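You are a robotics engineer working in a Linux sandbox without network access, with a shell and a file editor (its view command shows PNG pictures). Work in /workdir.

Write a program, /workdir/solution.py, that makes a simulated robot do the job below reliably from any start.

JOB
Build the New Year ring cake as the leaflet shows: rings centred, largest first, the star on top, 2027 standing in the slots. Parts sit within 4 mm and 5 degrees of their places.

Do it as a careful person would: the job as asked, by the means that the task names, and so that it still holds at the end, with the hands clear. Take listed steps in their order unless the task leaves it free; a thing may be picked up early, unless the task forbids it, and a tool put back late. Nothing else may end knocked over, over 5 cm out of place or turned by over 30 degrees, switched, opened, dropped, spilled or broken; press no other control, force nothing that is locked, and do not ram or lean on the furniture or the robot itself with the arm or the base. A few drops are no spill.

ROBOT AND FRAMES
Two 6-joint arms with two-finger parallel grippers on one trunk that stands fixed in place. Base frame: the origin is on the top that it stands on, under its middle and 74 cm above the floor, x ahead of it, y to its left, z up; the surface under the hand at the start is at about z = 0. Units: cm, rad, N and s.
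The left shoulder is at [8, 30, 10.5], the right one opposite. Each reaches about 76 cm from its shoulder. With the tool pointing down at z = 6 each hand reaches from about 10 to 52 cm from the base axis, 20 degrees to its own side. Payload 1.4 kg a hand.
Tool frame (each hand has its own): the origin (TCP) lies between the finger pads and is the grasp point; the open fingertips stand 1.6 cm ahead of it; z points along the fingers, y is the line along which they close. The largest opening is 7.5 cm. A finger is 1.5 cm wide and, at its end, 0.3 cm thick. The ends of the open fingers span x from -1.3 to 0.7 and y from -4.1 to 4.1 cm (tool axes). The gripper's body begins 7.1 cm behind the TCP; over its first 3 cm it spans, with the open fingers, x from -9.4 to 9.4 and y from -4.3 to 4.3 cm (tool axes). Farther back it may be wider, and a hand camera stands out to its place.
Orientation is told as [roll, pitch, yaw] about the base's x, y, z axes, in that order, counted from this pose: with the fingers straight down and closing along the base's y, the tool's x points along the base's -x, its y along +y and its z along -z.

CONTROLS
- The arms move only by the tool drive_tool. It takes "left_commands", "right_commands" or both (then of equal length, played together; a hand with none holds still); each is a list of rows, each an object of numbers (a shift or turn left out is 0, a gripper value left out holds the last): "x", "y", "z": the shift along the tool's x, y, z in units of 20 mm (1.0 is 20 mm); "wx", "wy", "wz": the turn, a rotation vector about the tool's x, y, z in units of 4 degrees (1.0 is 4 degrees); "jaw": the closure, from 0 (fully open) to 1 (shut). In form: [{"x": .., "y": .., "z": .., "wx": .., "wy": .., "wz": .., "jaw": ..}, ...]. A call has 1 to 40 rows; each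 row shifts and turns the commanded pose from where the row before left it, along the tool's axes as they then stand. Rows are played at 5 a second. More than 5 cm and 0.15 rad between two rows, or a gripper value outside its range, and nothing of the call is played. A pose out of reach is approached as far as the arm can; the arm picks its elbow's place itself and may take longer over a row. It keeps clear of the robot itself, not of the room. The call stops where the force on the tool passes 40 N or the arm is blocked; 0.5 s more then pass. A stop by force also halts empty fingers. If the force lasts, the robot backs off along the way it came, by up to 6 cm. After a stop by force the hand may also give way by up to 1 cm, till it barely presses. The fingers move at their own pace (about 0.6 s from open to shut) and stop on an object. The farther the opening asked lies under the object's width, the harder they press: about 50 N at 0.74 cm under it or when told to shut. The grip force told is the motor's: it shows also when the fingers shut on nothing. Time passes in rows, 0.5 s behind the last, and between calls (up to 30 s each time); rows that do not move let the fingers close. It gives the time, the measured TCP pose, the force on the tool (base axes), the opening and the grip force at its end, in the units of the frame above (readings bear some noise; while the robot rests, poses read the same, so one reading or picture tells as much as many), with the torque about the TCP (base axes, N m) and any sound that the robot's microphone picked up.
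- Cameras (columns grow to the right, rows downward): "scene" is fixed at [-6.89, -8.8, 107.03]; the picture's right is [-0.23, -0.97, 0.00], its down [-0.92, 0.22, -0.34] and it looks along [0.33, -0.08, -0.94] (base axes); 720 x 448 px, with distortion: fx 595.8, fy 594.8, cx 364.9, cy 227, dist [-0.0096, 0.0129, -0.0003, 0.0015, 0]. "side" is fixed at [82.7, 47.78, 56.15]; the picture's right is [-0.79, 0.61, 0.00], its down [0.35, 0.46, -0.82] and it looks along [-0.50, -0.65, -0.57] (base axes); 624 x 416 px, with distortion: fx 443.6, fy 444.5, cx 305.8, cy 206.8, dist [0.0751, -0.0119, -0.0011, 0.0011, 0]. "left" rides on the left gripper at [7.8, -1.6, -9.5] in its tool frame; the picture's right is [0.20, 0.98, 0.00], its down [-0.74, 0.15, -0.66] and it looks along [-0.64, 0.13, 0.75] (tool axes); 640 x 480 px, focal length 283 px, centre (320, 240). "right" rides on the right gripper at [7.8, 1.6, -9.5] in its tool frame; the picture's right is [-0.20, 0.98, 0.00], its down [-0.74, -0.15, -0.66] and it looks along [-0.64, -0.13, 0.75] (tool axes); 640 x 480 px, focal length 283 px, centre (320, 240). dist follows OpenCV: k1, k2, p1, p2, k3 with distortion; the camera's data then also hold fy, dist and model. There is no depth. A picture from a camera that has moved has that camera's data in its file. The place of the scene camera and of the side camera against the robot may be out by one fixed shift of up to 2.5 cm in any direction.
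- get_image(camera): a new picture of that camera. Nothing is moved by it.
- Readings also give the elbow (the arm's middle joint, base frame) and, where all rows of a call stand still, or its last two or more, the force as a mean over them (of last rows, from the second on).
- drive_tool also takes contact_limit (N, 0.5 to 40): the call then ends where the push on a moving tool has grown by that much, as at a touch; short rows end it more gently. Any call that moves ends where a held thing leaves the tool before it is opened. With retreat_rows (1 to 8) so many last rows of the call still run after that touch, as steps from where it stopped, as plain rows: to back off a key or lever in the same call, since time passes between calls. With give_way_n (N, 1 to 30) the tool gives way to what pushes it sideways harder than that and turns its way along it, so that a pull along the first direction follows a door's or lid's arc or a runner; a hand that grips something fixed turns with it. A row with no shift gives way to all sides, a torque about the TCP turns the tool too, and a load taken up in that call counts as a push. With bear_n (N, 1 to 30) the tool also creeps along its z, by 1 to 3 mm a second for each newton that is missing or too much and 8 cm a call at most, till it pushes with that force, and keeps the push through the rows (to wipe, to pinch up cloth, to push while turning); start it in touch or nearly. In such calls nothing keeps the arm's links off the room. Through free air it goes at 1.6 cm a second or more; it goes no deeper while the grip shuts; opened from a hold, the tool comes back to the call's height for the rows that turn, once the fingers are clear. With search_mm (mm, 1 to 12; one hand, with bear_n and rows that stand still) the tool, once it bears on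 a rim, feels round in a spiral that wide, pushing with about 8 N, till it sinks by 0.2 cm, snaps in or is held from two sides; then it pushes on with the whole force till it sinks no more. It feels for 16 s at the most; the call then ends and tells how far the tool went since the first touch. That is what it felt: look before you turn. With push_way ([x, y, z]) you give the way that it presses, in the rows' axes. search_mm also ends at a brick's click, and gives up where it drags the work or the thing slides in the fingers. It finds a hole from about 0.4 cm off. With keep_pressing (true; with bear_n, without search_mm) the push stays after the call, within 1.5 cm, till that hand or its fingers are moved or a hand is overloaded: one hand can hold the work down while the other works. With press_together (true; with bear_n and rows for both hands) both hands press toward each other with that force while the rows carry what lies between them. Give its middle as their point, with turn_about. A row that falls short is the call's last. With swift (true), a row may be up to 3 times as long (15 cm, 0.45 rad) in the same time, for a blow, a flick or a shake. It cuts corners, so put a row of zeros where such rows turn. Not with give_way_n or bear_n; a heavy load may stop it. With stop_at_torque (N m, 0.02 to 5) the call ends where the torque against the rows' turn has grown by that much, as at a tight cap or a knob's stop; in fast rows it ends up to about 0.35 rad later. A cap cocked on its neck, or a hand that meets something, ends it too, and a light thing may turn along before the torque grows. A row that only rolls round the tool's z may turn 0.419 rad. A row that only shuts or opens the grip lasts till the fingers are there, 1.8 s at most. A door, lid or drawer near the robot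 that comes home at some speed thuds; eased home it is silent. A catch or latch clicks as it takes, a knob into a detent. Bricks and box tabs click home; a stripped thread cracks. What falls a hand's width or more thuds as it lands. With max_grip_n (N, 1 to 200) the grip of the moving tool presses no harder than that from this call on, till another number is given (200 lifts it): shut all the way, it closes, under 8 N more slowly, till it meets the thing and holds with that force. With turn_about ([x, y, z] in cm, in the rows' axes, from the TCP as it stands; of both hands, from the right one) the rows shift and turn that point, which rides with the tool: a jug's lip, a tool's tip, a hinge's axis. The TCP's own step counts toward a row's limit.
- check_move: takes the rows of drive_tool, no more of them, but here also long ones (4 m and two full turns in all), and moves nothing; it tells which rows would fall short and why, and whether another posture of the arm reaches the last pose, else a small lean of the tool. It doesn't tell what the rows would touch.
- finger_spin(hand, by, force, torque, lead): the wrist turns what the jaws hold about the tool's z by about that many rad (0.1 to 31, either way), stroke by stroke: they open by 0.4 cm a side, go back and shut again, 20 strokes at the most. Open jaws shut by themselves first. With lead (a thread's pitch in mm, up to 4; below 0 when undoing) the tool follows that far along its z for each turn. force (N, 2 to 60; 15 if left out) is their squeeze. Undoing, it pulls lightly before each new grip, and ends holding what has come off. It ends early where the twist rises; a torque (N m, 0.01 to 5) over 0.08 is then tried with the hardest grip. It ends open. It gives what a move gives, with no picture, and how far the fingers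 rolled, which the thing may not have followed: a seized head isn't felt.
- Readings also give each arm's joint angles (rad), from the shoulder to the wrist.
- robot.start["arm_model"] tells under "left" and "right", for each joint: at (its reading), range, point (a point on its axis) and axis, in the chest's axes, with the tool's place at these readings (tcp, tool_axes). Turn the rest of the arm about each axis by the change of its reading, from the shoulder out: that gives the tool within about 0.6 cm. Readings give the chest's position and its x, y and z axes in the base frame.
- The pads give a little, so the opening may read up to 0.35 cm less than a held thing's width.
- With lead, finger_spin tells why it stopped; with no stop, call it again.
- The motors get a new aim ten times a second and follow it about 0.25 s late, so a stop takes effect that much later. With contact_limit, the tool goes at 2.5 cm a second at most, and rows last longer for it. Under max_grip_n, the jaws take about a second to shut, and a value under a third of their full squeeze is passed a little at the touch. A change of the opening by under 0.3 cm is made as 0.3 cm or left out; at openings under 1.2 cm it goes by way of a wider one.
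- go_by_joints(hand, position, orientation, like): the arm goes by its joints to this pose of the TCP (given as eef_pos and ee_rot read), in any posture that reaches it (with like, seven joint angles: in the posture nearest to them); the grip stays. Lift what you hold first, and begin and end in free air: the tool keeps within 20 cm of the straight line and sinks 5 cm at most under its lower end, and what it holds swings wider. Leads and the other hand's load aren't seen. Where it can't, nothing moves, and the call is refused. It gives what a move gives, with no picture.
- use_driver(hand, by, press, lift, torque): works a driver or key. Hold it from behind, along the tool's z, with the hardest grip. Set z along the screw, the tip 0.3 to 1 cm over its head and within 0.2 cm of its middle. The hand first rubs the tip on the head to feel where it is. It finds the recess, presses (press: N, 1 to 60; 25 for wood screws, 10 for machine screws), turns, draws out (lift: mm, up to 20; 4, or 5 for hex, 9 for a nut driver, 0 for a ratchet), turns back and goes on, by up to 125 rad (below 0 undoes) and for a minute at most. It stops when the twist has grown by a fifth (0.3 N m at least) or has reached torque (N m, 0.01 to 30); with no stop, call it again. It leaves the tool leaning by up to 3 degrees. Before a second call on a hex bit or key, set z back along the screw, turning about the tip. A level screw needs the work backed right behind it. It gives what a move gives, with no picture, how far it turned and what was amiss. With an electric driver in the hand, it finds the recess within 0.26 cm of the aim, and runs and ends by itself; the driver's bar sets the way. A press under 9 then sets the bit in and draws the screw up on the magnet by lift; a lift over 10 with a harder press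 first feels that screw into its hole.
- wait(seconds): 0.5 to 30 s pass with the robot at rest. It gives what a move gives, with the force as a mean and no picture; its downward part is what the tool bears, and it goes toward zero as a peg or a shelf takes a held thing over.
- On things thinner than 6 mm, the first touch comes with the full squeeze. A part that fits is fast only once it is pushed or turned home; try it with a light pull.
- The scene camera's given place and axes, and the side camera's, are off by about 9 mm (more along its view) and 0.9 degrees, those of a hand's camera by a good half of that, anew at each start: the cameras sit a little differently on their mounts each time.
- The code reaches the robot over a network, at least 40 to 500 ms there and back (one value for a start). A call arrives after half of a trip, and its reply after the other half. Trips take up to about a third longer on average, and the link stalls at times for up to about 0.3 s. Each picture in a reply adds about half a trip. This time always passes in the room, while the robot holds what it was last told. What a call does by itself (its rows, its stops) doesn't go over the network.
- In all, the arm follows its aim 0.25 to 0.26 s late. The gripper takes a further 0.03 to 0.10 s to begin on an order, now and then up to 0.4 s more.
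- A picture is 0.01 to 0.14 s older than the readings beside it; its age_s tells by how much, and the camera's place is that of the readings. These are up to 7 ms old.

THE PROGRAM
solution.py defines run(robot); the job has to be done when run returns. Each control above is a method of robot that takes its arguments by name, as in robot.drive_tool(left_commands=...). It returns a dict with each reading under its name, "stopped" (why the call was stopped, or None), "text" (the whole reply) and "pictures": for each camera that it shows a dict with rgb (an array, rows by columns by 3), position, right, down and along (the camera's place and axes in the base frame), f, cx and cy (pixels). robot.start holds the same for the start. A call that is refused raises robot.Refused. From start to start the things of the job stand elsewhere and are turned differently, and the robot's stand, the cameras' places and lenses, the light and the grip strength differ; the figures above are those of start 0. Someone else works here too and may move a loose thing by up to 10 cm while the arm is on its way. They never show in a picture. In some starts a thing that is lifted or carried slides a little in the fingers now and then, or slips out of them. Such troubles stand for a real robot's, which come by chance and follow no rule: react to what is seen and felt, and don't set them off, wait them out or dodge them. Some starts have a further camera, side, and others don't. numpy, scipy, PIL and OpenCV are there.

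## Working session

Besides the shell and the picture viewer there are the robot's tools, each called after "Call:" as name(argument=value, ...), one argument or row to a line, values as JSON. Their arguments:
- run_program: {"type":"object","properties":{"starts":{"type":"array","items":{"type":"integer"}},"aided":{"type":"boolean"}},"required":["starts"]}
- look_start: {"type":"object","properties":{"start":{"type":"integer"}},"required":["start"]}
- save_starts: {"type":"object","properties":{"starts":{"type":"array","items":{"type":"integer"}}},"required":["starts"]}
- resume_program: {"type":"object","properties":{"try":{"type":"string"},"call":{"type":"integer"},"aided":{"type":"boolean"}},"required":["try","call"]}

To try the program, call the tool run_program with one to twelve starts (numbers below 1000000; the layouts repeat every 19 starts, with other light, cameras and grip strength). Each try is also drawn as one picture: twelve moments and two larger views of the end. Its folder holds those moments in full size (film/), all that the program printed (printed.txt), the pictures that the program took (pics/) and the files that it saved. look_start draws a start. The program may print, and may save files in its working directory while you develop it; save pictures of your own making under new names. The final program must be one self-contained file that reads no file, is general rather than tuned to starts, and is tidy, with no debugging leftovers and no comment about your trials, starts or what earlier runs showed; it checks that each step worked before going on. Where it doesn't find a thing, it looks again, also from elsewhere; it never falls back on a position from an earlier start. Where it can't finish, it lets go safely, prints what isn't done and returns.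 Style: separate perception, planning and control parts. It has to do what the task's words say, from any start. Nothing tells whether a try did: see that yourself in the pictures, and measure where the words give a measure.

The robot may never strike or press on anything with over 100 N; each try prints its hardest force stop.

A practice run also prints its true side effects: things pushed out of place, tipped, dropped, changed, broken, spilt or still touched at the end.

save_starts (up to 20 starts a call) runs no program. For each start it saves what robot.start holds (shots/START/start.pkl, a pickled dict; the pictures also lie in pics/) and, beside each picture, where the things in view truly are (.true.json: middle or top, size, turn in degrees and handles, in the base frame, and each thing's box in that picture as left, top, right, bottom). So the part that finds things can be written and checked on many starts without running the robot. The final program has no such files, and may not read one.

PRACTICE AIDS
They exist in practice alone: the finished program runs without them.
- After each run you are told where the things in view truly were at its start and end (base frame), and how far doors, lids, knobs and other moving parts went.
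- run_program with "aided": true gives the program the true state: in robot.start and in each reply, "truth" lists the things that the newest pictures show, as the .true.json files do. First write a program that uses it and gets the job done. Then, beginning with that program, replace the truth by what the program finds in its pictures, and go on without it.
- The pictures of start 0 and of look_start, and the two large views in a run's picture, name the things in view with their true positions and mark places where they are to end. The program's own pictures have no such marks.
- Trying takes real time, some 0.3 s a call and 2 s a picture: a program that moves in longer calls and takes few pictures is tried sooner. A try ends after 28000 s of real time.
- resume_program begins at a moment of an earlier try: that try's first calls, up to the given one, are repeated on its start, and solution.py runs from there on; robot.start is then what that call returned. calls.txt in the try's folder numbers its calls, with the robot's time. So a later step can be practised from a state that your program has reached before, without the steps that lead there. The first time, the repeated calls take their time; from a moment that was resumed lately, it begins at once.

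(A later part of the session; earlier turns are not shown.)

```bash
cd /workdir; cat src/80_builder*
```

```text
# ======================================================================================
# Control: looking for things
# ======================================================================================


TIME_ALLOWED = 2480.0


class Scout:
    """Finds the board and the parts: roughly from afar, then exactly with a hand's camera."""

    LOOKOUT = np.array([0.0, -0.05, 1.5, 1.45, np.pi / 2, 0.0])

    def __init__(self, robot, arms, table):
        self.robot, self.arms, self.table = robot, arms, table
        self.first_overview = []
        self.corrections = {camera: np.eye(4) for camera in ("scene", "side")
                            if camera in robot.start["pictures"]}

    def mind_the_time(self):
        if max(arm.time for arm in self.arms) > TIME_ALLOWED:
            raise Defeat("the time is up")

    def park(self, but=None):
        for arm in self.arms:
            if arm is not but and length(arm.joints - arm.parked) > 0.3:
                arm.go(arm.parked, self.table.room())

    def overviews(self):
        """Views of the whole table: by the fixed cameras, then by the raised hands."""
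        for camera, correction in self.corrections.items():
            self.park()
            picture = self.robot.get_image(camera=camera)["pictures"][camera]
            yield camera, fixed_view(picture, correction)
        for arm in self.arms:
            self.park(but=arm)
            arm.go(self.LOOKOUT, self.table.room())
            yield arm.side, arm.look()

    def find_board(self):
        for camera, view in itertools.chain(self.overviews(), self.overviews()):
            if (seen := find_board(view)) is not None:
                return camera, view, seen
        raise Defeat("the board is nowhere to be seen")

    def survey(self):
        table = self.table
        camera, view, seen = self.find_board()
        table.board = levelled(seen, 0.0)
        view = view.moved(table.board @ inverse(seen))
        if camera in self.corrections:
            self.corrections[camera] = table.board @ inverse(seen)
        spots = spots_about(origin(table.board) + TRAY_TOP * UP, 60.0, 0.35)
        for ring in table.rings:
            scores = spot_ring(view, ring, spots)
            if scores.max() > 0.88:
                ring.pose = shift(*spots[scores > scores.max() - 0.02].mean(0))
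                ring.lost = False
        table.map_ground()
        self.first_overview = [(camera, view)]
        distances = [length(origin(arm.foot) - origin(table.board)) for arm in self.arms]
        for arm, distance in zip(self.arms, distances):
            arm.handicap = min((distance - min(distances)) / 10, 2.0)

    def take_stock(self):
        """While the board is bare: calibrates the arms, and finds the parts and their trays."""
        table = self.table
        for arm in sorted(self.arms, key=lambda arm: -arm.handicap):
            if not arm.calibration.sightings:
                self.park(but=arm)
                arm.calibrate(table)
        self.find_all()
        table.map_ground()
        for rings in table.batches():
            _, view = self.look_at(np.mean([origin(ring.pose) for ring in rings], 0), [], self.arms)
            yaw = measure_heading(view, rings, yaw_of(table.board) - np.pi / 2) if view else 0.0
            for ring in rings:
                ring.pose = upright(*origin(ring.pose), yaw)
        zero, seven = table.figures[YEAR.index("0")], table.figures[YEAR.index("7")]
        if zero.pose[:3, 0] @ seven.pose[:3, 0] < 0:
            zero.pose = zero.pose @ turn("z", np.pi)
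        table.map_trays()

    def find_all(self):
        for part in self.table.parts:
            self.find(part, self.first_overview)
        self.first_overview = []

    def hints(self, part, views):
        """Places where the part may be, the likeliest first."""
        table = self.table
        if part.pose is not None:
            yield origin(part.pose)
        spots = spots_about(WORKPLACE + TRAY_TOP * UP, REACH, 0.4)
        astray = np.maximum(outside(region_around(table.ground), spots), 0)
        spots, astray = spots[astray < 20], astray[astray < 20]
        for _, view in itertools.chain(views, self.overviews()):
            if isinstance(part, Ring):
                scores = spot_ring(view, part, spots)
            else:
                view = view.moved()
                for other in table.known():
                    hide_part(view, other, other.pose, 4)
                scores = spot_solids(view, spots)
            yield from peaks(spots, scores - 0.015 * astray, 1 if isinstance(part, Ring) else 3)

    def find(self, part, views):
        if not part.lost:
            return
        part.searches += 1
        for spot in self.hints(part, views):
            eyes, arms = [], self.arms
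            while len(eyes) < 3:
                arm, view = self.look_at(spot, eyes, arms)
                if view is None:
                    break
                eyes, arms = [*eyes, view.eye], [arm]
                if len(eyes) > 1:
                    self.examine(spot, arm.views)
                if not part.lost:
                    part.searches = 0
                    return
        raise (Trouble if part.searches < 2 else Defeat)(f"{part.name} is nowhere to be seen")

    def look_at(self, target, eyes, arms, front=None):
        """The arm that can look at the target best, and its view; None if it is out of reach."""
        self.mind_the_time()
        room = self.table.room()
        (cost, joints), arm = min(((plan_view(arm, target, eyes, room, front), arm)
                                   for arm in arms), key=lambda plan: plan[0][0])
        if not np.isfinite(cost):
            return arm, None
        self.park(but=arm)
        arm.go(joints, room)
        arm.views.append(arm.look())
        return arm, arm.views[-1]

    def examine(self, spot, views):
        """Takes note of all the lost parts that the views show near the spot."""
        table = self.table
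        for view, part in itertools.product(views, table.known()):
            if not isinstance(part, Ring):
                hide_part(view, part, part.pose)
        kinds = {part.name: part for part in table.parts if part.lost}.values()
        taken = []
        for kind, pose in recognise(views, kinds, table.search_spots(spot, 11.0), table.known()):
            part = next((part for part in table.parts if part.lost and part.name == kind.name), None)
            if part and not any(part.clashes(pose, other) for other in taken):
                part.pose, part.lost = straightened(pose), False
                taken.append(part)
                table.in_doubt |= table.over_board(pose)

    def inspect(self):
        """Measures anew all that is on the board, from more sides while any is not seen well."""
        table, views, eyes = self.table, [], []
        parts, stack = table.on_board(), table.stack()
        middle = origin(table.rings[len(stack) // 2].goal(table.board))
        slots = apply(table.board, (SLOT_AHEAD + 2, 0.0, 5.0)), UP - table.board[:3, 0]
        poses = {}
        for target, front in [slots if table.toppings() else (middle, None), (middle, None)] * 2:
            if (view := self.look_at(target, eyes, self.arms, front)[1]) is None:
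                continue
            eyes.append(view.eye)
            if (error := board_error(view, table.board, stack, table.toppings())) is not None:
                views.append(view.moved(inverse(error)))
            if len(views) > 1:
                poses = {part: measure_in_views(views, part, stack, 0.6) for part in parts}
                if all(pose is not None for pose in poses.values()):
                    break
        table.in_doubt = False
        if not views:
            return self.follow_board()
        for part, pose in poses.items():
            part.lost = pose is None
            part.pose = part.pose if part.lost else pose

    def follow_board(self):
        """Finds the board again, and takes it that what stood on it has gone along."""
        table = self.table
        seen = levelled(self.find_board()[2], 0.0)
        for part in table.on_board():
            part.pose = seen @ inverse(table.board) @ part.pose
        table.board = seen


# ======================================================================================
# Control: the job
# ======================================================================================


class Builder:
    MOVES_PER_PART = 12
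    TROUBLES = 25

    def __init__(self, robot):
        self.robot = robot
        self.arms = [Arm(robot, "right"), Arm(robot, "left")]
        self.table = Table([arm.foot for arm in self.arms])
        self.scout = Scout(robot, self.arms, self.table)
        self.figures = []
        self.inspected = False

    def build(self):
        for arm in self.arms:
            arm.wake()
        self.scout.survey()
        for _ in range(self.TROUBLES):
            try:
                while self.step():
                    self.scout.mind_the_time()
                return
            except (Trouble, self.robot.Refused) as trouble:
                print(f"Trouble: {trouble}")
        raise Defeat("too much has gone wrong")

    def step(self):
        """Does the next thing that the job needs; tells whether there was any."""
        table = self.table
        if table.in_doubt:
            self.scout.inspect()
            self.inspected = True
        elif not table.trays:
            self.scout.take_stock()
        elif len(table.known()) < len(table.parts):
            self.scout.find_all()
        elif (part := self.next_part()) is not None:
            self.advance(part)
        else:
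            table.in_doubt = not self.inspected
            return table.in_doubt
        return True

    def in_place(self, part):
        if part.lost:
            return False
        aside, up, turned_by = part.offset(self.table.board)
        settled = part.nudges > 1 or self.table.covering(part, part.pose, 0.6)
        return aside < (0.36 if settled else part.aim) and up < 0.4 and turned_by < 0.07

    def next_part(self):
        """The first part, in the leaflet's order, that is not in its place."""
        table = self.table
        for part in [*table.rings, table.star]:
            if not self.in_place(part):
                return part
        if not self.figures:
            for figure, slot in plan_figures(self.arms, table):
                figure.slot = slot
                self.figures.append(figure)
        return next((figure for figure in self.figures if not self.in_place(figure)), None)

    def advance(self, part):
        """Takes one step toward putting the part in its place."""
        table = self.table
        first = table.next_to_move(part)
        plan = plan_move(self.arms, table, first, aside=first is not part)
        if not np.isfinite(plan.cost):
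            raise Defeat(f"{first.name} is out of reach")
        self.scout.park(but=plan.arm)
        first.moves += 1
        if first.moves > self.MOVES_PER_PART:
            raise Defeat(f"{first.name} does not get to its place")
        first.nudges += length(origin(plan.goal) - origin(first.pose)) < NUDGE
        for arm in self.arms:
            arm.views.clear()
        self.inspected = False
        handling = (RingHandling if isinstance(first, Ring) else SolidHandling)(table, first, plan)
        pick = handling.pick
        try:
            handling.run()
        except (Trouble, self.robot.Refused):
            first.failed_picks.append(pick)
            table.in_doubt |= table.over_board(first.pose) and bool(table.stack())
            raise

    def finish(self):
        """Lets go, takes the hands away and tells what is not done."""
        try:
            for arm in self.arms:
                if arm.holding:
                    arm.release(FULL_OPENING)
            self.scout.park()
        except (Trouble, self.robot.Refused) as trouble:
            print(f"The arms could not be parked: {trouble}")
        left = [part.name for part in self.table.parts if not self.in_place(part)]
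        print(f"Not in place: {', '.join(left)}." if left else "The cake is built.")


def run(robot):
    builder = Builder(robot)
    try:
        builder.build()
    except (Defeat, Trouble, robot.Refused) as defeat:
        print(f"Giving up: {defeat}")
    builder.finish()
```

```bash
cd /workdir; cat src/75_handling*
```

```text
# ======================================================================================
# Control: moving one part
# ======================================================================================


class Handling:
    """One transfer of a part, in which the hand's camera checks each step.

    start and goal are where this camera has the part and its seat, so its own error cancels.
    """

    def __init__(self, table, part, plan):
        self.table, self.part, self.plan = table, part, plan
        self.arm, self.grip = plan.arm, plan.grip
        self.start, self.goal = part.pose, plan.goal
        self.room = table.room(part)
        self.held = Held(part, plan.grip, plan.grasp, plan.grasp)
        self.lifted = self.board_seen = False
        self.crowded = isinstance(part, Ring) and on_a_ring(part.pose)

    @property
    def pick(self):
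        return self.start @ self.plan.stance @ self.plan.grasp

    @property
    def held_pose(self):
        return self.arm.tool @ inverse(self.held.grasp)

    def run(self):
        self.approach()
        try:
            self.descend()
            self.take()
            self.move()
        except Trouble:
            if self.lifted and self.gripping():
                self.set_aside()
            raise
        finally:
            self.let_go()
        self.sight(0.5)
        if self.table.over_board(self.goal) and not self.board_seen:
            self.table.in_doubt = True

    def board_error(self, view, pose):
        """What takes the board to where the view has it, with the part at this pose on it."""
        table = self.table
        hiding = dict(table.toppings()) | {self.part: pose}
        error = None
        if table.over_board(pose):
            error = board_error(view, table.board, table.stack(), hiding.items())
        self.board_seen |= error is not None
        return np.eye(4) if error is None else error

    def refined(self, view, pose):
        return pose

    def sight(self, doubt):
        """Measures the part where it rests."""
        part, view = self.part, self.arm.look()
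        fit = measure_resting(view, part, self.start, doubt)
        if not fit.sound:
            fit = measure_resting(view, part, self.start, 2 * doubt, 0.05)
        part.lost = not fit.sound
        if part.lost:
            raise Trouble(f"{part.name} is not where it was")
        step = to_step(inverse(self.start) @ fit.pose)
        error = self.board_error(view, fit.pose)
        part.pose = self.refined(view.moved(inverse(error)),
                                 straightened(inverse(error) @ fit.pose))
        self.start = straightened(error @ part.pose)
        if length(step[:3]) > 2.5 or length(step[3:]) > 0.25:
            raise Trouble(f"{part.name} has moved")

    def approach(self):
        arm, part, opening = self.arm, self.part, self.grip.opening
        stand = standing_back(arm, lifted(self.pick, part.lift), self.room, opening)
        arm.go(arm.solve(stand), self.table.room(), opening)
        self.sight(1.5)
        arm.line(lifted(self.pick, part.lift))
        arm.settle(lifted(self.pick, part.lift), 0.15)
        self.sight(0.4)

    def descend(self):
        arm = self.arm
        arm.line(lifted(self.pick, 0.35), learn=False)
        arm.settle(lifted(self.pick, 0.35), 0.12, 2)
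        arm.lower(self.pick)
        if arm.tool[2, 3] > self.pick[2, 3] + 0.25:
            arm.lower(self.pick)
        if arm.tool[2, 3] > self.pick[2, 3] + 0.55:
            raise Trouble(f"the fingers did not get down beside {self.part.name}")
        if self.crowded:
            arm.settle(self.pick)

    def take(self):
        """Closes the fingers; where the hold is shallow, once more from lower down."""
        for last_try in (False, True):
            self.close()
            reached = inverse(self.start @ self.plan.stance) @ self.arm.tool
            self.held = Held(self.part, self.grip, self.plan.grasp, reached)
            self.track()
            rise = self.held.values[2]
            if last_try or rise > -0.3 or self.crowded:
                return
            self.arm.release(self.grip.opening)
            self.arm.lower(lifted(self.arm.tool, max(rise, -0.6)))

    def move(self):
        self.lifted = True
        self.pick_up()
        self.track()
        self.deliver(self.plan.goal)

    def track(self, seat=None, may_jump=True):
        """Measures the part in the fingers, and the seat that it is to go to."""
        if not self.gripping():
            raise Trouble(f"{self.part.name} is not in the fingers")
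        view = self.arm.look()
        self.held.update(view, self.arm.tool, may_jump)
        if seat is not None and self.table.over_board(seat):
            seen = self.find_seat(view, seat)
            self.goal = self.goal if seen is None else levelled(seen, seen[2, 3])

    def carry(self, tool):
        load = self.part.body(inverse(self.held.grasp))[::1 + len(self.part.spheres) // 16]
        joints = self.arm.solve(tool)
        if joint_margin(joints) < -0.2:
            raise Trouble(f"the {self.arm.side} arm cannot reach")
        self.arm.travel(plan_route(self.arm, joints, self.room, self.grip.width, load), speed=2.5)

    def set_aside(self):
        """Puts the part down on a tray, to be taken anew."""
        stops = self.table.stops(self.part)
        if tilt_of(self.start) < 0.2 and length(origin(self.start) - origin(self.goal)) > NUDGE:
            stops = np.concatenate([stops, [self.start @ self.plan.stance]])
        cost = (handling_cost(self.arm, self.part, stops, self.grip, self.room,
                              self.held.grasp[None])[0]
                + 0.03 * length(origin(stops) - origin(self.held_pose)))
        if np.isfinite(cost).any():
            self.goal = stops[cost.argmin()]
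            self.arm.line(lifted(self.arm.tool, 1.5))
            self.deliver(self.goal)

    def let_go(self):
        arm, part = self.arm, self.part
        if self.lifted:
            part.lost = not self.gripping()
            self.start = levelled(self.held_pose, TRAY_TOP if part.lost else self.goal[2, 3])
            part.pose = self.start
        opening = min(max(self.grip.width + self.spare_opening, arm.opening), FULL_OPENING)
        arm.release(opening)
        above = lifted(arm.tool, part.lift)
        arm.line(above)
        arm.line(standing_back(arm, above, self.room, opening), speed=3.0)


class RingHandling(Handling):
    """Lays a ring down. A fingertip on the soft ring below would pull that out of shape and
    place, so the ring is let go from where the fingertips are still clear of it."""

    spare_opening = 1.0
    TIP_CLEARANCE = 0.4

    def refined(self, view, pose):
        """Measures a stacked ring again at its known height, and checks the one below."""
        table, height = self.table, self.table.stack_height(pose)
        if height is None:
            return pose
        ray = origin(pose) - view.eye
        guess = levelled(shift(*ray * (height - pose[2, 3]) / ray[2]) @ pose, height)
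        fit = measure_stacked(view, self.part, guess, (), 0.2)
        self.part.pose = fit.pose if fit.sound else guess
        for below in [ring for ring in table.stack() if ring.pose[2, 3] < height - 0.7][-1:]:
            fit = measure_stacked(view, below, below.pose, table.stack(), 0.5)
            if fit.share < 0.4 or length(origin(fit.pose) - origin(below.pose)) > 0.22:
                table.in_doubt = True
        return self.part.pose

    def close(self):
        """Presses briefly, so that the pads bed in, and then holds lightly."""
        arm, ring = self.arm, self.part
        least = 0.76 * self.grip.width
        arm.grip(0.0, ring.squeeze)
        if arm.opening > least:
            arm.play([{}], max_grip_n=2.5)
        if arm.opening < least:
            ring.pose = ring.pose @ turn("z", np.pi / len(ring.sides))
            raise Trouble(f"{ring.name} gives too much in the fingers")

    def gripping(self):
        return self.arm.holding and self.arm.opening > 0.55 * self.grip.width

    def move(self):
        if length(origin(self.goal) - origin(self.start)) < NUDGE and tilt_of(self.start) < 0.1:
            self.lifted = True
            self.track(self.plan.goal, may_jump=False)
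            self.align(self.plan.goal)
        else:
            super().move()

    def pick_up(self):
        arm, ring, grasp = self.arm, self.part, self.held.flat_grasp
        tools = arm.tool @ inverse(grasp) @ ring.swung(np.arange(1, 7) / 6, self.held.squash) @ grasp
        if ring.swing:
            arm.travel(arm.solve(tools), speed=2.0)
        arm.line(lifted(tools[-1], ring.lift))

    def find_seat(self, view, seat):
        return self.board_error(view, self.held_pose) @ seat

    def landing(self, shares):
        """The ring's poses as it is swung down, with its far side on the wall below."""
        ring, squash = self.part, self.held.squash
        beyond = ring.middle + 0.2 - ring.far_side(squash)
        beyond *= bool(ring.swing and on_a_ring(self.goal))
        return self.goal @ shift(y=beyond) @ ring.swung(shares, squash)

    @property
    def hover(self):
        """The height above its seat at which the ring is let go."""
        return max(self.TIP_CLEARANCE - fingertip_height(self.held.flat_grasp, self.arm.opening),
                   0.1 if self.part.swing else 0.2)

    def deliver(self, seat):
        arm, held = self.arm, self.held
        self.carry(lifted(self.landing(1.0) @ held.grasp, 2.0))
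        self.track(seat)
        if self.part.swing:
            shares = np.linspace(1, 0, 7)
            tools = self.landing(shares) @ between(held.flat_grasp, held.grasp, shares)
            arm.travel(arm.solve(lifted(tools, 0.1 + (1 - shares) * self.hover)), speed=1.5)
            self.track(seat)
        self.align(seat)

    def align(self, seat):
        """Brings the ring over its place, barely lifted."""
        def tool(higher=0.0):
            return lifted(self.goal @ self.held.flat_grasp, self.hover + higher)

        arm = self.arm
        arm.line(tool(0.15), learn=False)
        for _ in range(4):
            arm.settle(tool(), 0.08, 3)
            self.track(seat, may_jump=False)
            error = origin(tool()) - origin(arm.tool)
            if length(error[:2]) < 0.1 and abs(error[2]) < 0.15:
                break


class SolidHandling(Handling):
    """Stands the star or a figure in its seat, or the star on a tray."""

    spare_opening = 1.5
    PROBES = [(0, 0), (0, 0), (0.16, 0), (-0.16, 0), (0, 0.22), (0, -0.22), (0.3, 0), (-0.3, 0)]

    def close(self):
        self.arm.grip(self.grip.width - 0.4, self.part.squeeze)

    def gripping(self):
        return self.arm.holding and self.arm.grip_force > 1.0

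    def pick_up(self):
        self.arm.line(lifted(self.arm.tool, self.part.lift))

    def find_seat(self, view, seat):
        """The seat as the view has the slots' rails or the top ring, or None."""
        table, part = self.table, self.part
        error = self.board_error(view, self.held_pose)
        if isinstance(part, Figure):
            spread = np.array([0.3, 0.3, 0.1, 0.005, 0.005, 0.01])
            fit = fit_outline(view, rail_model(), around(error @ table.board), spread, (6, 4, 3, 2))
            seen = fit.pose @ inverse(table.board) @ seat
        else:
            fit = measure_resting(view, table.rings[-1], error @ table.rings[-1].pose, 0.2, 0.005)
            seen = shift(*origin(fit.pose) + (RING_HEIGHT - PEG_LENGTH) * UP - origin(seat)) @ seat
        return seen if fit.share > 0.5 and fit.count > 25 else None

    def deliver(self, seat):
        def tool(height):
            return lifted(self.goal @ shift(*probe) @ self.held.grasp, height)

        arm, hover, probe, rim = self.arm, self.part.seat_depth + 0.35, (0, 0), -np.inf
        self.carry(tool(hover + 1.5))
        self.track(seat)
        for probe in self.PROBES:
            arm.line(tool(hover), learn=False)
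            for _ in range(3):
                arm.settle(tool(hover), 0.05, 3)
                self.track(seat)
                if length((origin(tool(hover)) - origin(arm.tool))[:2]) < 0.07:
                    break
            arm.lower(tool(-0.25))
            self.track(may_jump=False)
            height = self.held_pose[2, 3] - self.goal[2, 3]
            if height < max(0.22, rim - 0.45) or not self.table.over_board(seat):
                return
            if height > self.part.seat_depth + 0.15:
                self.held.sink(arm.tool, height - self.part.seat_depth + 0.15)
            rim = max(rim, self.held_pose[2, 3] - self.goal[2, 3])
        raise Trouble(f"{self.part.name} does not go into its seat")
```

```bash
cd /workdir; cat src/30_parts* src/60_plan*
```

```text
# ======================================================================================
# Models: the cake
# ======================================================================================

BOARD_HALF = (12.5, 11.0)
BOARD_TOP = 1.0
DISC_RADIUS = 8.7
DISC_AHEAD = 2.5
DISC_TOP = 1.2
SLOT_AHEAD = -10.25
SLOT_SIDEWAYS = (7.52, 2.51, -2.51, -7.52)
SLOT_FLOOR = 1.2
RAIL_TOP = 1.9
TRAY_TOP = 0.4
RACK_FLOOR = 0.8
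RING_COUNT = 10
RING_WALL = 1.5
RING_HEIGHT = 1.4
LEVEL_LEVER = 3.8
PEG_LENGTH = 1.0
YEAR = "2027"


def headings(count, *poses):
    """The poses, each turned to so many directions."""
    turns = turn("z", np.linspace(-np.pi, np.pi, count, endpoint=False))
    return np.concatenate([turns @ pose for pose in poses])


def on_a_ring(pose):
    return pose[2, 3] > DISC_TOP + RING_HEIGHT / 2 and tilt_of(pose) < 0.2


@dataclass
class Grip:
    """A way to hold a part. The fingers close level on the pinch, along its y.

    play lists the angles by which they may tip the part as they close.
    """

    pinch: np.ndarray
    width: float
    opening: float
    below: float
    pitches: np.ndarray
    cost: float = 0.0
    play: tuple = (0.0,)

    @cached_property
    def poses(self):
        """Tool poses in the part's frame whose fingers end so far below the pinch."""
        corners = np.array([FINGER[name] for name in ("knee", "nail", "tip", "heel", "back")])
        poses = []
        for leaning in turn("y", self.pitches) @ FINGERS_DOWN:
            x, _, z = apply(leaning, corners).T
            lowest = z.argmin()
            edges = [np.interp(z[lowest] + self.below, z[side], x[side])
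                     for side in (np.s_[lowest::-1], np.s_[lowest:])]
            poses.append(shift(-np.mean(edges), 0, -z[lowest] - self.below) @ leaning)
        return np.concatenate([self.pinch @ turn("z", yaw) @ poses for yaw in (0.0, np.pi)])


class Part:
    """A part of the cake. Its frame lies under its middle, with z up and x away from its face.

    stances lists the ways in which it may be found on a level surface, symmetries the turns
    that leave it as it is, and sides those of them from which it may be taken.
    """

    symmetries = np.eye(4)[None]
    lift = 2.5
    squeeze = 12.0
    squash = 1.0
    swing = 0.0
    aim = 0.3

    def __init__(self, name):
        self.name = name
        self.pose = None
        self.sides = self.symmetries
        self.lost = True
        self.failed_picks = []
        self.moves = 0
        self.nudges = 0
        self.searches = 0

    def usable_grips(self):
        return self.grips if tilt_of(self.pose) < 0.35 else [self.lying_grip()]

    def grip_from_above(self, point, across, width, below):
        """A grip at this point of the part as it lies, closing along the given line."""
        pinch = shift(*point)
        ahead = unit(np.cross(across, self.pose[2, :3]))
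        pinch[:3, :3] = np.transpose([ahead, across, np.cross(ahead, across)])
        return Grip(pinch, width, width + 1.5, below, span(0.8, 0.1))

    def body(self, pose):
        """Spheres (x, y, z, radius) that enclose the part."""
        return np.c_[apply(pose, self.spheres[:, :3]), self.spheres[:, 3]]

    def distance(self, pose, other):
        """How unlike two poses of the part are: in cm, with a turn counted by its reach."""
        steps = to_step(inverse(pose @ self.symmetries) @ other)
        return (length(apply(pose, self.centre) - apply(other, self.centre))
                + self.radius * length(steps[:, 3:]).min())

    def clashes(self, pose, other):
        """Whether the part, at this pose, would be in the same space as the other."""
        apart = length(self.body(pose)[:, None, :3] - other.body(other.pose)[:, :3])
        return (apart.min(1) < 1.0).mean() > 0.3

    def columns(self, pose):
        """Upright columns (x, y, radius, top) that enclose the part."""
        return [(x, y, radius, z + radius) for x, y, z, radius in self.body(pose)]

    def offset(self, board):
        """How far the part is from its place: sideways, upward and by its turn."""
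        steps = to_step(inverse(self.goal(board) @ self.symmetries) @ self.pose)
        aside = length(apply(self.pose, self.centre) - apply(self.goal(board), self.centre)
                       - steps[0, 2] * UP)
        return aside, abs(steps[0, 2]), length(steps[:, 3:]).min()


class Ring(Part):
    """A soft ring. It bears so little squeeze that a large one, held by its wall, would sag
    out of the fingers; so that is swung up about its far side and carried hanging.

    The wall is made of straight lengths, and bears the squeeze best where two of them meet.
    """

    symmetries = headings(24, np.eye(4))
    centre = RING_HEIGHT / 2 * UP
    squash = 0.88
    aim = 0.24

    def __init__(self, level):
        self.level = level
        self.radius = 8.0 - 0.6 * level
        super().__init__(f"the {2 * self.radius:.1f} cm ring")
        self.middle = self.radius - RING_WALL / 2
        self.waves = 26 - 2 * level
        by_wall = 2 * self.radius > FULL_OPENING - 1.0
        self.lever = self.middle if by_wall else 0.0
        self.squeeze = 5.0 if by_wall else 3.5
        self.sides = headings(16 if level < 6 else 12, np.eye(4)) if by_wall else self.symmetries
        self.swing = min(np.arccos(LEVEL_LEVER ** 2 / max(self.lever, LEVEL_LEVER) ** 2), 1.15)
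        crest = circle(int(6 * self.middle)) * self.middle + self.centre
        self.spheres = np.c_[crest, np.full(len(crest), 0.8)]
        self.stances = np.concatenate([np.eye(4)[None]] + [
            headings(8, shift(z=self.radius * np.sin(tilt)) @ turn("x", tilt))
            for tilt in (0.25, 0.55)])
        width, opening = (RING_WALL, 3.0) if by_wall else (2 * self.radius, FULL_OPENING)
        self.grips, self.shallow_grips = (
            [Grip(shift(0, -self.lever, 0.6), width, opening, below, np.arange(-0.7, 0.25, 0.1))]
            for below in (0.45, 0.25))

    def goal(self, board):
        return board @ shift(DISC_AHEAD, 0, DISC_TOP + self.level * RING_HEIGHT)

    def usable_grips(self):
        return self.shallow_grips if on_a_ring(self.pose) else self.grips

    def far_side(self, squash):
        return (self.middle + self.lever) * squash - self.lever

    def swung(self, shares, squash=squash):
        pivot = shift(0, self.far_side(squash) + 0.4, 0.15)
        return pivot @ turn("x", -self.swing * np.asarray(shares)) @ inverse(pivot)

    def columns(self, pose):
        x, y, z = origin(pose)
        return [(x, y, self.radius, z + RING_HEIGHT + self.radius * np.sin(tilt_of(pose)))]

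    def offset(self, board):
        return *super().offset(board)[:2], tilt_of(self.pose)


class Star(Part):
    symmetries = headings(2, np.eye(4))
    stances = headings(20, np.eye(4), *(shift(z=1.5) @ turn("y", 1.7) @ upright(0, 0, -3.0, roll)
                                        for roll in np.arange(4) * np.pi / 4))
    spheres = np.array([(0, 0, 0.9, 0.9), (0, 0, 1.7, 1.5), (0, 0, 4.6, 2.3)])
    centre = 3.4 * UP
    radius = 2.3
    seat_depth = PEG_LENGTH
    grips = [Grip(shift(z=5.3), 4.3, 6.4, 1.0, np.arange(-1.0, 0.65, 0.1)),
             Grip(upright(0, 0, 4.7, np.pi / 2), 0.7, 3.0, 1.1, np.arange(-0.8, 0.65, 0.1), 1.0)]

    def __init__(self):
        super().__init__("the star")

    def lying_grip(self):
        return self.grip_from_above(1.65 * UP, unit(np.cross(UP, self.pose[2, :3])), 3.4, 0.6)

    def goal(self, board):
        return board @ shift(DISC_AHEAD, 0, DISC_TOP + RING_COUNT * RING_HEIGHT - PEG_LENGTH)


class Figure(Part):
    spheres = np.array([(0, y, z, 0.6) for y in (-1.15, 0, 1.15) for z in (0.6, 3.0, 5.2)])
    stances = headings(24, np.eye(4), *(shift(z=0.4) @ turn("y", tilt) @ shift(z=-2.9)
                                        for tilt in (np.pi / 2, -np.pi / 2)))
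    centre = 2.9 * UP
    radius = 1.8
    lift = 1.7
    seat_depth = RAIL_TOP - SLOT_FLOOR
    # For each digit: the height of its widest place, the middle of that and the width.
    WIDEST = {"0": (3.5, 0.0, 3.3), "2": (4.35, 0.06, 3.15), "7": (5.4, 0.0, 3.38)}

    def __init__(self, digit, slot):
        super().__init__(f"a figure {digit}")
        self.digit = digit
        self.slot = slot
        height, middle, width = self.WIDEST[digit]
        pitches = np.arange(-0.8, 0.65, 0.1)
        self.grips = [Grip(upright(0, 0, 5.35, np.pi / 2), 0.8, 2.6, 0.95, pitches,
                           play=(0.0, -0.06, 0.06, -0.12, 0.12)),
                      Grip(shift(0, middle, height), width, width + 1.3, 0.9, pitches, 1.5)]

    def lying_grip(self):
        height, middle, width = self.WIDEST[self.digit]
        return self.grip_from_above((0, middle, height), np.array([0.0, 1.0, 0.0]), width, 0.3)

    def goal(self, board):
        return board @ shift(SLOT_AHEAD, SLOT_SIDEWAYS[self.slot], SLOT_FLOOR)
# ======================================================================================
# Planning
# ======================================================================================

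CLUTTER_TOP = 2.0
UNSEEN_PARTS_TOP = 7.5
NEIGHBOURS_TOP = 14.0
POLE = (0.0, 0.0, 5.0, 200.0)
HOME_GROUND = np.array([(-15, 65, 0), (-15, -65, 0), (30, 45, 0), (30, -45, 0)])
REGRASP_COST = 8.0
NUDGE = 1.0


def region_around(point_lists):
    return ConvexHull(np.vstack(point_lists)[:, :2]).equations


def outside(region, points):
    return (points[..., :2] @ region[:, :2].T + region[:, 2]).max(-1)


def hand_spheres(side, opening):
    """Spheres (x, y, z, radius) in the tool frame that enclose the hand but for its tips."""
    half = opening / 2
    finger = [(0.0, half + 0.3, -1.0, 0.7), (-2.3, half, -1.2, 0.5), (-4.7, half, -3.8, 0.5),
              (0.0, half + 1.0, -3.5, 0.9), (0.0, half + 1.8, -5.8, 1.0)]
    fingers = [(x, sign * y, z, radius) for x, y, z, radius in finger for sign in (-1, 1)]
    body = [(x, y, -7.2, 1.7) for x in (-7.8, -4.4, -1.0) for y in (-3.3, 0.0, 3.3)]
    camera = [(*apply(nominal_mount(side), (0, 0, -1.2)), 3.0), (3.5, 0.0, -10.5, 2.8)]
    return np.array(fingers + body + camera + [(-4.4, 0, -12.0, 4.0), (-4.4, 0, -17.0, 4.5)])


@dataclass
class Surroundings:
    """What the hand keeps clear of: upright columns (x, y, radius, top), the low clutter
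    outside the patch where the job's things stand, and the tall clutter outside the reserve.
    The fingertips, which reach in between the parts, keep clear of their spheres."""

    columns: np.ndarray
    spheres: np.ndarray
    floor: float
    patch: np.ndarray
    reserve: np.ndarray

    def clearance(self, centres, radii):
        x, y, radius, top = self.columns.T
        aside = np.hypot(centres[..., :1] - x, centres[..., 1:2] - y) - radius
        above = centres[..., 2:] - top
        apart = np.where((aside > 0) & (above > 0), np.hypot(aside, above), np.maximum(aside, above))
        floor = self.floor + np.minimum(1.2 * radii, CLUTTER_TOP)
        return (np.minimum(apart.min(-1), centres[..., 2] - floor) - radii).min(-1)

    def fingertip_clearance(self, tools, opening):
        tips = apply(tools, [(0.0, sign * (opening / 2 + 0.15), 1.3) for sign in (-1, 1)])
        near = self.spheres[length(self.spheres[:, :3] - tips.reshape(-1, 3).mean(0)) < 14]
        apart = length(tips[..., None, :] - near[:, :3]) - near[:, 3] - 0.45
        return apart.min((-1, -2), initial=np.inf)

    def overhang(self, centres, radii):
        """How far the hand stands out into space where unknown things may be."""
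        height = centres[..., 2]
        near, far = (outside(region, centres) + radii - 0.2 * height
                     for region in (self.patch, self.reserve))
        return np.maximum(np.minimum(near, NEIGHBOURS_TOP + radii - height), far).max(-1)


class Table:
    """What is known of the board, the parts and the ground that they stand on."""

    def __init__(self, feet):
        self.feet = feet
        self.board = None
        self.rings = [Ring(level) for level in range(RING_COUNT)]
        self.star = Star()
        self.figures = [Figure(digit, slot) for slot, digit in enumerate(YEAR)]
        self.parts = [*self.rings, self.star, *self.figures]
        self.ground = [apply(foot, 8 * circle(8)) for foot in feet]
        self.trays = []
        self.in_doubt = False

    def known(self):
        return [part for part in self.parts if not part.lost]

    def map_ground(self):
        """Takes the ground under the board and under the parts found so far as known."""
        self.ground.append(apply(self.board, np.stack(grid((-14, 14), (-13, 13), (0,)), -1)))
        self.ground += [origin(part.pose) + (part.radius + 2) * circle(12)
                        for part in self.known()]

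    def batches(self):
        """The rings to either side of the board, where each lot lies on its own tray."""
        batches = ([ring for ring in self.rings if not self.over_board(ring.pose)
                    and side * apply(inverse(self.board), origin(ring.pose))[1] > 0]
                   for side in (-1, 1))
        return [rings for rings in batches if rings]

    def map_trays(self):
        self.trays = [region_around([origin(ring.pose) + ring.radius * circle(12)
                                     for ring in rings]) for rings in self.batches()]

    def stack(self):
        """The rings on the board, from the lowest up."""
        return sorted((part for part in self.on_board() if isinstance(part, Ring)),
                      key=lambda ring: ring.pose[2, 3])

    def toppings(self):
        """The other parts on the board, with their poses."""
        return [(part, part.pose) for part in self.on_board() if not isinstance(part, Ring)]

    def stack_height(self, pose):
        """The exact height of a ring at this pose if it lies level in the stack, or None."""
        level = round((pose[2, 3] - DISC_TOP) / RING_HEIGHT)
        aside = length((origin(pose) - origin(self.rings[0].goal(self.board)))[:2])
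        stacked = level >= 0 and aside < 2.5 and tilt_of(pose) < 0.06
        return DISC_TOP + level * RING_HEIGHT if stacked else None

    def over_board(self, pose):
        return (np.abs(apply(inverse(self.board), origin(pose))[:2]) < BOARD_HALF).all()

    def on_board(self):
        return [part for part in self.known() if self.over_board(part.pose)]

    def room(self, without=None, moved=None):
        poses = {part: part.pose for part in self.parts
                 if part.pose is not None and part is not without} | (moved or {})
        columns = [column for part, pose in poses.items() for column in part.columns(pose)]
        columns += [POLE] + [(*origin(foot)[:2], 3.5, 9.0) for foot in self.feet]
        spheres = np.vstack([np.zeros((0, 4))] + [part.body(pose) for part, pose in poses.items()])
        unseen = any(part.pose is None for part in self.parts)
        return Surroundings(np.array(columns), spheres, unseen * (UNSEEN_PARTS_TOP - CLUTTER_TOP),
                            region_around(self.ground), region_around(self.ground + [HOME_GROUND]))

    def covering(self, part, pose, above):
        """The other parts that lie on this one, or would if it had this pose."""
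        def covers(other):
            apart = other.body(other.pose)[:, None] - part.body(pose) * (1, 1, 1, -1)
            near = length(apart[..., :2]) < apart[..., 3] - 0.3
            return near.any() and apart[..., 2][near].mean() > above

        return [other for other in self.known() if other is not part and covers(other)]

    def next_to_move(self, part):
        """The part itself, or what has to be cleared away before it can go to its place."""
        blocking = self.covering(part, part.pose, 0.6)
        if isinstance(part, Ring):
            blocking += self.covering(part, part.goal(self.board), -0.6)
        for _ in self.parts:
            if blocking:
                part = max(blocking, key=lambda other: other.body(other.pose)[:, 2].mean())
                blocking = self.covering(part, part.pose, 0.6)
        return part

    def search_spots(self, middle, radius):
        """Where a part may rest near this place: on the ground or on top of the rings."""
        spots = spots_about(np.r_[middle[:2], 0.6], radius, 0.45)
        for top in self.stack()[-1:]:
            if length((origin(top.pose) - middle)[:2]) < radius + 4:
                spots = np.vstack([spots] + [spots_about(origin(top.pose) + up * UP, top.radius, 0.35)
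                                             for up in (0.6, RING_HEIGHT)])
        return spots

    def stops(self, part):
        """Poses on the trays in which the part can be put down for a while."""
        spots = origin(self.board) + np.stack(grid(span(40, 3), span(54, 3), (TRAY_TOP,)), -1)
        on_tray = np.any([outside(tray, spots) < -part.radius for tray in self.trays], 0)
        x, y, radius, _ = self.room(part).columns.T
        apart = (np.hypot(spots[:, :1] - x, spots[:, 1:2] - y) - radius).min(1)
        spots = spots[on_tray & (apart > part.radius + 1.5)]
        spots = spots[::1 + len(spots) // 20]
        return (shift(*spots.T)[:, None] @ Ring.symmetries[::2]).reshape(-1, 4, 4)


def room_for(arm, joints, room, opening, load=None):
    """The clearance of the arm in these postures, and its overhang."""
    frames = [arm.calibration.base() @ frame for frame in link_frames(np.nan_to_num(joints))]
    spheres = hand_spheres(arm.side, opening)
    if load is not None:
        spheres = np.vstack([spheres, load])
    forearm = np.stack([origin(frames[3]), (origin(frames[2]) + origin(frames[3])) / 2], -2)
    centres = np.concatenate([apply(frames[6], spheres[:, :3]), forearm], -2)
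    radii = np.r_[spheres[:, 3], 5.0, 4.0]
    return room.clearance(centres, radii), room.overhang(centres, radii)


def own_clearance(arm, joints):
    return self_clearance(arm.calibration.readings(np.nan_to_num(joints))) - 0.4


def posture_cost(arm, tools, room, opening):
    """How awkward it is for the arm to hold these tool poses; infinite where it cannot."""
    joints = arm.solve(tools)
    margin = joint_margin(arm.calibration.readings(joints))
    cost = np.full(margin.shape, np.inf)
    usable = margin > 0.02
    joints, margin = joints[usable], margin[usable]
    clearance, overhang = room_for(arm, joints, room, opening)
    own = own_clearance(arm, joints)
    cost[usable] = (4 * np.maximum(0.25 - margin, 0) + 0.15 * joints[:, 5] ** 2
                    + 0.5 * (joints[:, 4] - np.pi / 2) ** 2
                    + np.maximum(2.0 - clearance, 0) ** 2 / 2 + np.maximum(1.0 - own, 0)
                    + np.maximum(overhang - 1.0, 0) / 2
                    + np.where((clearance < -0.3) | (own < 0) | (overhang > 7.0), np.inf, 0))
    return cost


def lifted(tools, height):
    return shift(z=height) @ tools


def standing_back(arm, tool, room, opening):
    """A pose behind a lifted tool pose, for a wider view, as far as the arm has room."""
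    back, up = grid(np.arange(0.0, 5.1, 1.0), (0.0, 1.0, 2.0))
    tools = shift(z=up) @ tool @ shift(z=-back)
    return tools[(posture_cost(arm, tools, room, opening) - 0.5 * back + 0.1 * up).argmin()]


def handling_cost(arm, part, poses, grip, room, grasps=None):
    """For each way to hold the part and each pose of it, the cost to take it or set it down."""
    grasps = (grip.poses if grasps is None else grasps)[:, None]
    tools = poses @ grasps
    stages = [(tools, grip.opening), (tools, grip.width), (lifted(tools, part.lift), grip.opening)]
    if part.swing:
        stages += [(lifted(poses @ part.swung(share) @ grasps, height), grip.width)
                   for share, height in ((0.5, 0.0), (1.0, part.lift))]
    cost = np.max([posture_cost(arm, stage, room, opening) for stage, opening in stages], 0)
    return cost + 4 * tilt_of(tools @ FINGERS_DOWN) ** 2


@dataclass
class Transfer:
    """How an arm moves a part: as if turned by stance, with the tool at grasp, to the goal."""

    arm: "Arm"
    grip: Grip
    grasp: np.ndarray
    stance: np.ndarray
    goal: np.ndarray
    cost: float


def plan_transfer(arms, part, goals, room, extra=0.0):
    """The cheapest way to bring the part to one of the goals, each with its extra cost."""
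    plans = []
    nearby = length(origin(goals) - origin(part.pose)) < NUDGE
    for arm, grip in itertools.product(arms, part.usable_grips()):
        stances = (part.sides[:, None] @ turn("y", np.array(grip.play))).reshape(-1, 4, 4)
        starts = part.pose @ stances
        turning = ((0.05 + 50 * nearby) * wrap(yaw_of(starts)[:, None] - yaw_of(goals)) ** 2
                   + 12 * tilt_of(stances)[:, None])
        take, put = (handling_cost(arm, part, poses, grip, room) for poses in (starts, goals))
        picks = starts @ grip.poses[:, None]
        take += 20 * np.maximum(0.3 - room.fingertip_clearance(picks, grip.opening), 0)
        for failed in part.failed_picks:
            take += 1.5 * np.exp(-(extent(to_step(inverse(failed) @ picks)) / 6) ** 2)
        rolls = [np.nan_to_num(arm.solve(poses @ grip.poses[:, None]))[..., 5]
                 for poses in (starts, goals)]
        cost = (take[:, :, None] + (put + extra)[:, None] + grip.cost + arm.handicap
                + turning + part.swing * (rolls[0][:, :, None] - rolls[1][:, None]) ** 2)
        grasp, start, goal = np.unravel_index(cost.argmin(), cost.shape)
        plans.append(Transfer(arm, grip, grip.poses[grasp], stances[start], goals[goal],
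                              cost.min()))
    return min(plans, key=lambda plan: plan.cost)


def plan_move(arms, table, part, aside=False):
    """The next transfer: to the goal, or to a stop from which another grasp leads there."""
    room, stops = table.room(part), table.stops(part)
    goals = part.goal(table.board) @ part.symmetries
    direct = plan_transfer(arms, part, goals, room)
    direct.cost += np.inf if aside else 0.0
    if direct.cost < REGRASP_COST or not len(stops):
        return direct
    onward = np.min([(handling_cost(arm, part, stops, grip, room) + grip.cost + arm.handicap
                      + handling_cost(arm, part, goals, grip, room).min(1, keepdims=True)).min(0)
                     for arm, grip in itertools.product(arms, part.grips)], 0)
    staged = plan_transfer(arms, part, stops, room, np.minimum(onward, 50.0) + REGRASP_COST)
    return min(direct, staged, key=lambda plan: plan.cost)


def plan_figures(arms, table):
    """The figures, each with a slot for its digit, in the order that is easiest to place."""
    def goal(figure, slot):
        return shift(*apply(table.board, (0, SLOT_SIDEWAYS[slot] - SLOT_SIDEWAYS[figure.slot], 0))
                     - origin(table.board)) @ figure.goal(table.board)

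    @cache
    def cost(figure, slot, done):
        room = table.room(figure, {other: goal(other, place) for other, place in done})
        return min(plan_transfer(arms, figure, goal(figure, slot)[None], room).cost, 25.0)

    sharings = [list(zip(table.figures, slots)) for slots in itertools.permutations(range(4))
                if all(YEAR[slot] == figure.digit for figure, slot in zip(table.figures, slots))]
    orders = [order for pairs in sharings for order in itertools.permutations(pairs)]
    return min(orders, key=lambda order: sum(cost(*pair, frozenset(order[:index]))
                                             for index, pair in enumerate(order)))


def plan_view(arm, target, eyes, room, front=None):
    """The cost and the posture for a clear, slanting view of the target, unlike those from
    the given eyes; from the direction front, if that is given."""
    tools = aiming(arm, target, *grid((19.0, 23.0, 28.0, 34.0), span(3.0, 0.25),
                                      np.arange(-0.6, 0.65, 0.15), span(0.6, 0.3)))
    rays = origin(tools @ arm.calibration.mount()) - target
    sight = room.clearance(target + rays[:, None] * np.linspace(0.35, 0.9, 6)[:, None], 0.0)
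    ways = unit(rays)
    askew = np.arccos(ways[:, 2]) - 0.55 if front is None else length(ways - unit(front))
    cost = (posture_cost(arm, tools, room, FULL_OPENING) + 3 * arm.handicap + 15 * askew ** 2
            + 0.15 * length(rays) + 2 * np.maximum(2.0 - sight, 0)
            + sum(8 * np.exp(-(length(ways - unit(eye - target)) / 0.5) ** 2) for eye in eyes))
    joints = arm.solve(tools)
    usable = np.isfinite(cost)
    cost[usable] += 3 * np.maximum(4.0 - room_for(arm, joints[usable], room, FULL_OPENING)[0], 0)
    return cost.min(), joints[cost.argmin()]


def peaks(spots, scores, count):
    """The best few spots that lie well apart."""
    for _ in range(count):
        best = spots[scores.argmax()]
        scores = np.where(length(spots - best) < 8.0, -np.inf, scores)
        yield best


def raised(arm, joints, height):
    """A posture with the tool at this height, leaning out and drawn in only as needed."""
    tool = forward(joints)
    if tool[2, 3] >= height:
        return joints
    lean, inward = grid(np.arange(0, 0.9, 0.1), np.arange(-6.0, 22.0, 2.0))
    plane = upright(tool[0, 3], tool[1, 3], tool[2, 3], joints[0])
    postures = backward(plane @ shift(-inward, 0, height - tool[2, 3]) @ turn("y", -lean)
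                        @ inverse(plane) @ tool)
    cost = np.where(joint_margin(postures) > 0.06, 20 * lean + np.abs(inward), np.inf)
    return postures[cost.argmin()] if np.isfinite(cost.min()) else joints


def plan_route(arm, goal, room, opening, load=None):
    """The corners of the shortest joint-space route that keeps well clear of everything."""
    start = arm.joints
    routes = [[goal]]
    for height in range(8, 37, 4):
        first, second = raised(arm, start, height), raised(arm, goal, height)
        routes += [[first, goal], [second, goal], [first, second, goal]]

    def cost(route):
        joints = np.vstack([np.linspace(a, b, 20) for a, b in zip([start] + route, route)])
        way = np.r_[0, np.cumsum(length(np.diff(origin(forward(joints)), axis=0)))]
        clearance, overhang = room_for(arm, joints, room, opening, load)
        wanted = np.minimum(clearance[0] + 0.3 * way, clearance[-1] + 0.3 * (way[-1] - way))
        allowed = max(overhang[0], overhang[-1], 1.0)
        return (way[-1] + 60 * max((np.minimum(wanted, 3.5) - clearance).max(), 0)
                + 100 * max(-own_clearance(arm, joints).min(), 0)
                + 10 * max(overhang.max() - allowed, 0))

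    return min(routes, key=cost)


def aiming(arm, target, distance, yaw, pitch, roll=0.0, pixel=(0.0, -100.0)):
    """Tool poses whose camera has the target at this distance and offset from its centre."""
    tools = turn("z", yaw) @ turn("y", pitch) @ turn("x", roll) @ FINGERS_DOWN
    mount = arm.calibration.mount()
    ray = mount[:3, :3] @ unit(np.array([*pixel, 283.0]))
    offset = origin(mount) + np.multiply.outer(distance, ray)
    tools[..., :3, 3] = target - (tools[..., :3, :3] @ offset[..., None])[..., 0]
    return tools


def plan_calibration(arm, board, room, count):
    """Postures, as unlike as may be, that all have the board in view from a safe height."""
    tools = aiming(arm, origin(board), *grid((23.0, 28.0, 34.0, 40.0), span(2.4, 0.4),
                                             (-0.7, -0.45, -0.2, 0.05), (-0.3, 0.0, 0.3)))
    joints = arm.solve(tools)
    joints = joints[(joint_margin(joints) > 0.1) & (np.abs(joints[:, 5]) < 1.7)]
    clearance, overhang = room_for(arm, joints, room, FULL_OPENING)
    joints = joints[(clearance > 4.0) & (overhang < 0.0) & (own_clearance(arm, joints) > 2.0)]
    if len(joints) < count:
        return list(joints)
    scaled = joints * (1.0, 1.5, 1.5, 1.5, 1.5, 0.7)
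    chosen = [length(scaled - np.median(scaled, 0)).argmin()]
    while len(chosen) < count:
        chosen.append(length(scaled[:, None] - scaled[chosen]).min(1).argmax())
    return sorted(joints[chosen], key=lambda posture: posture[5])
```

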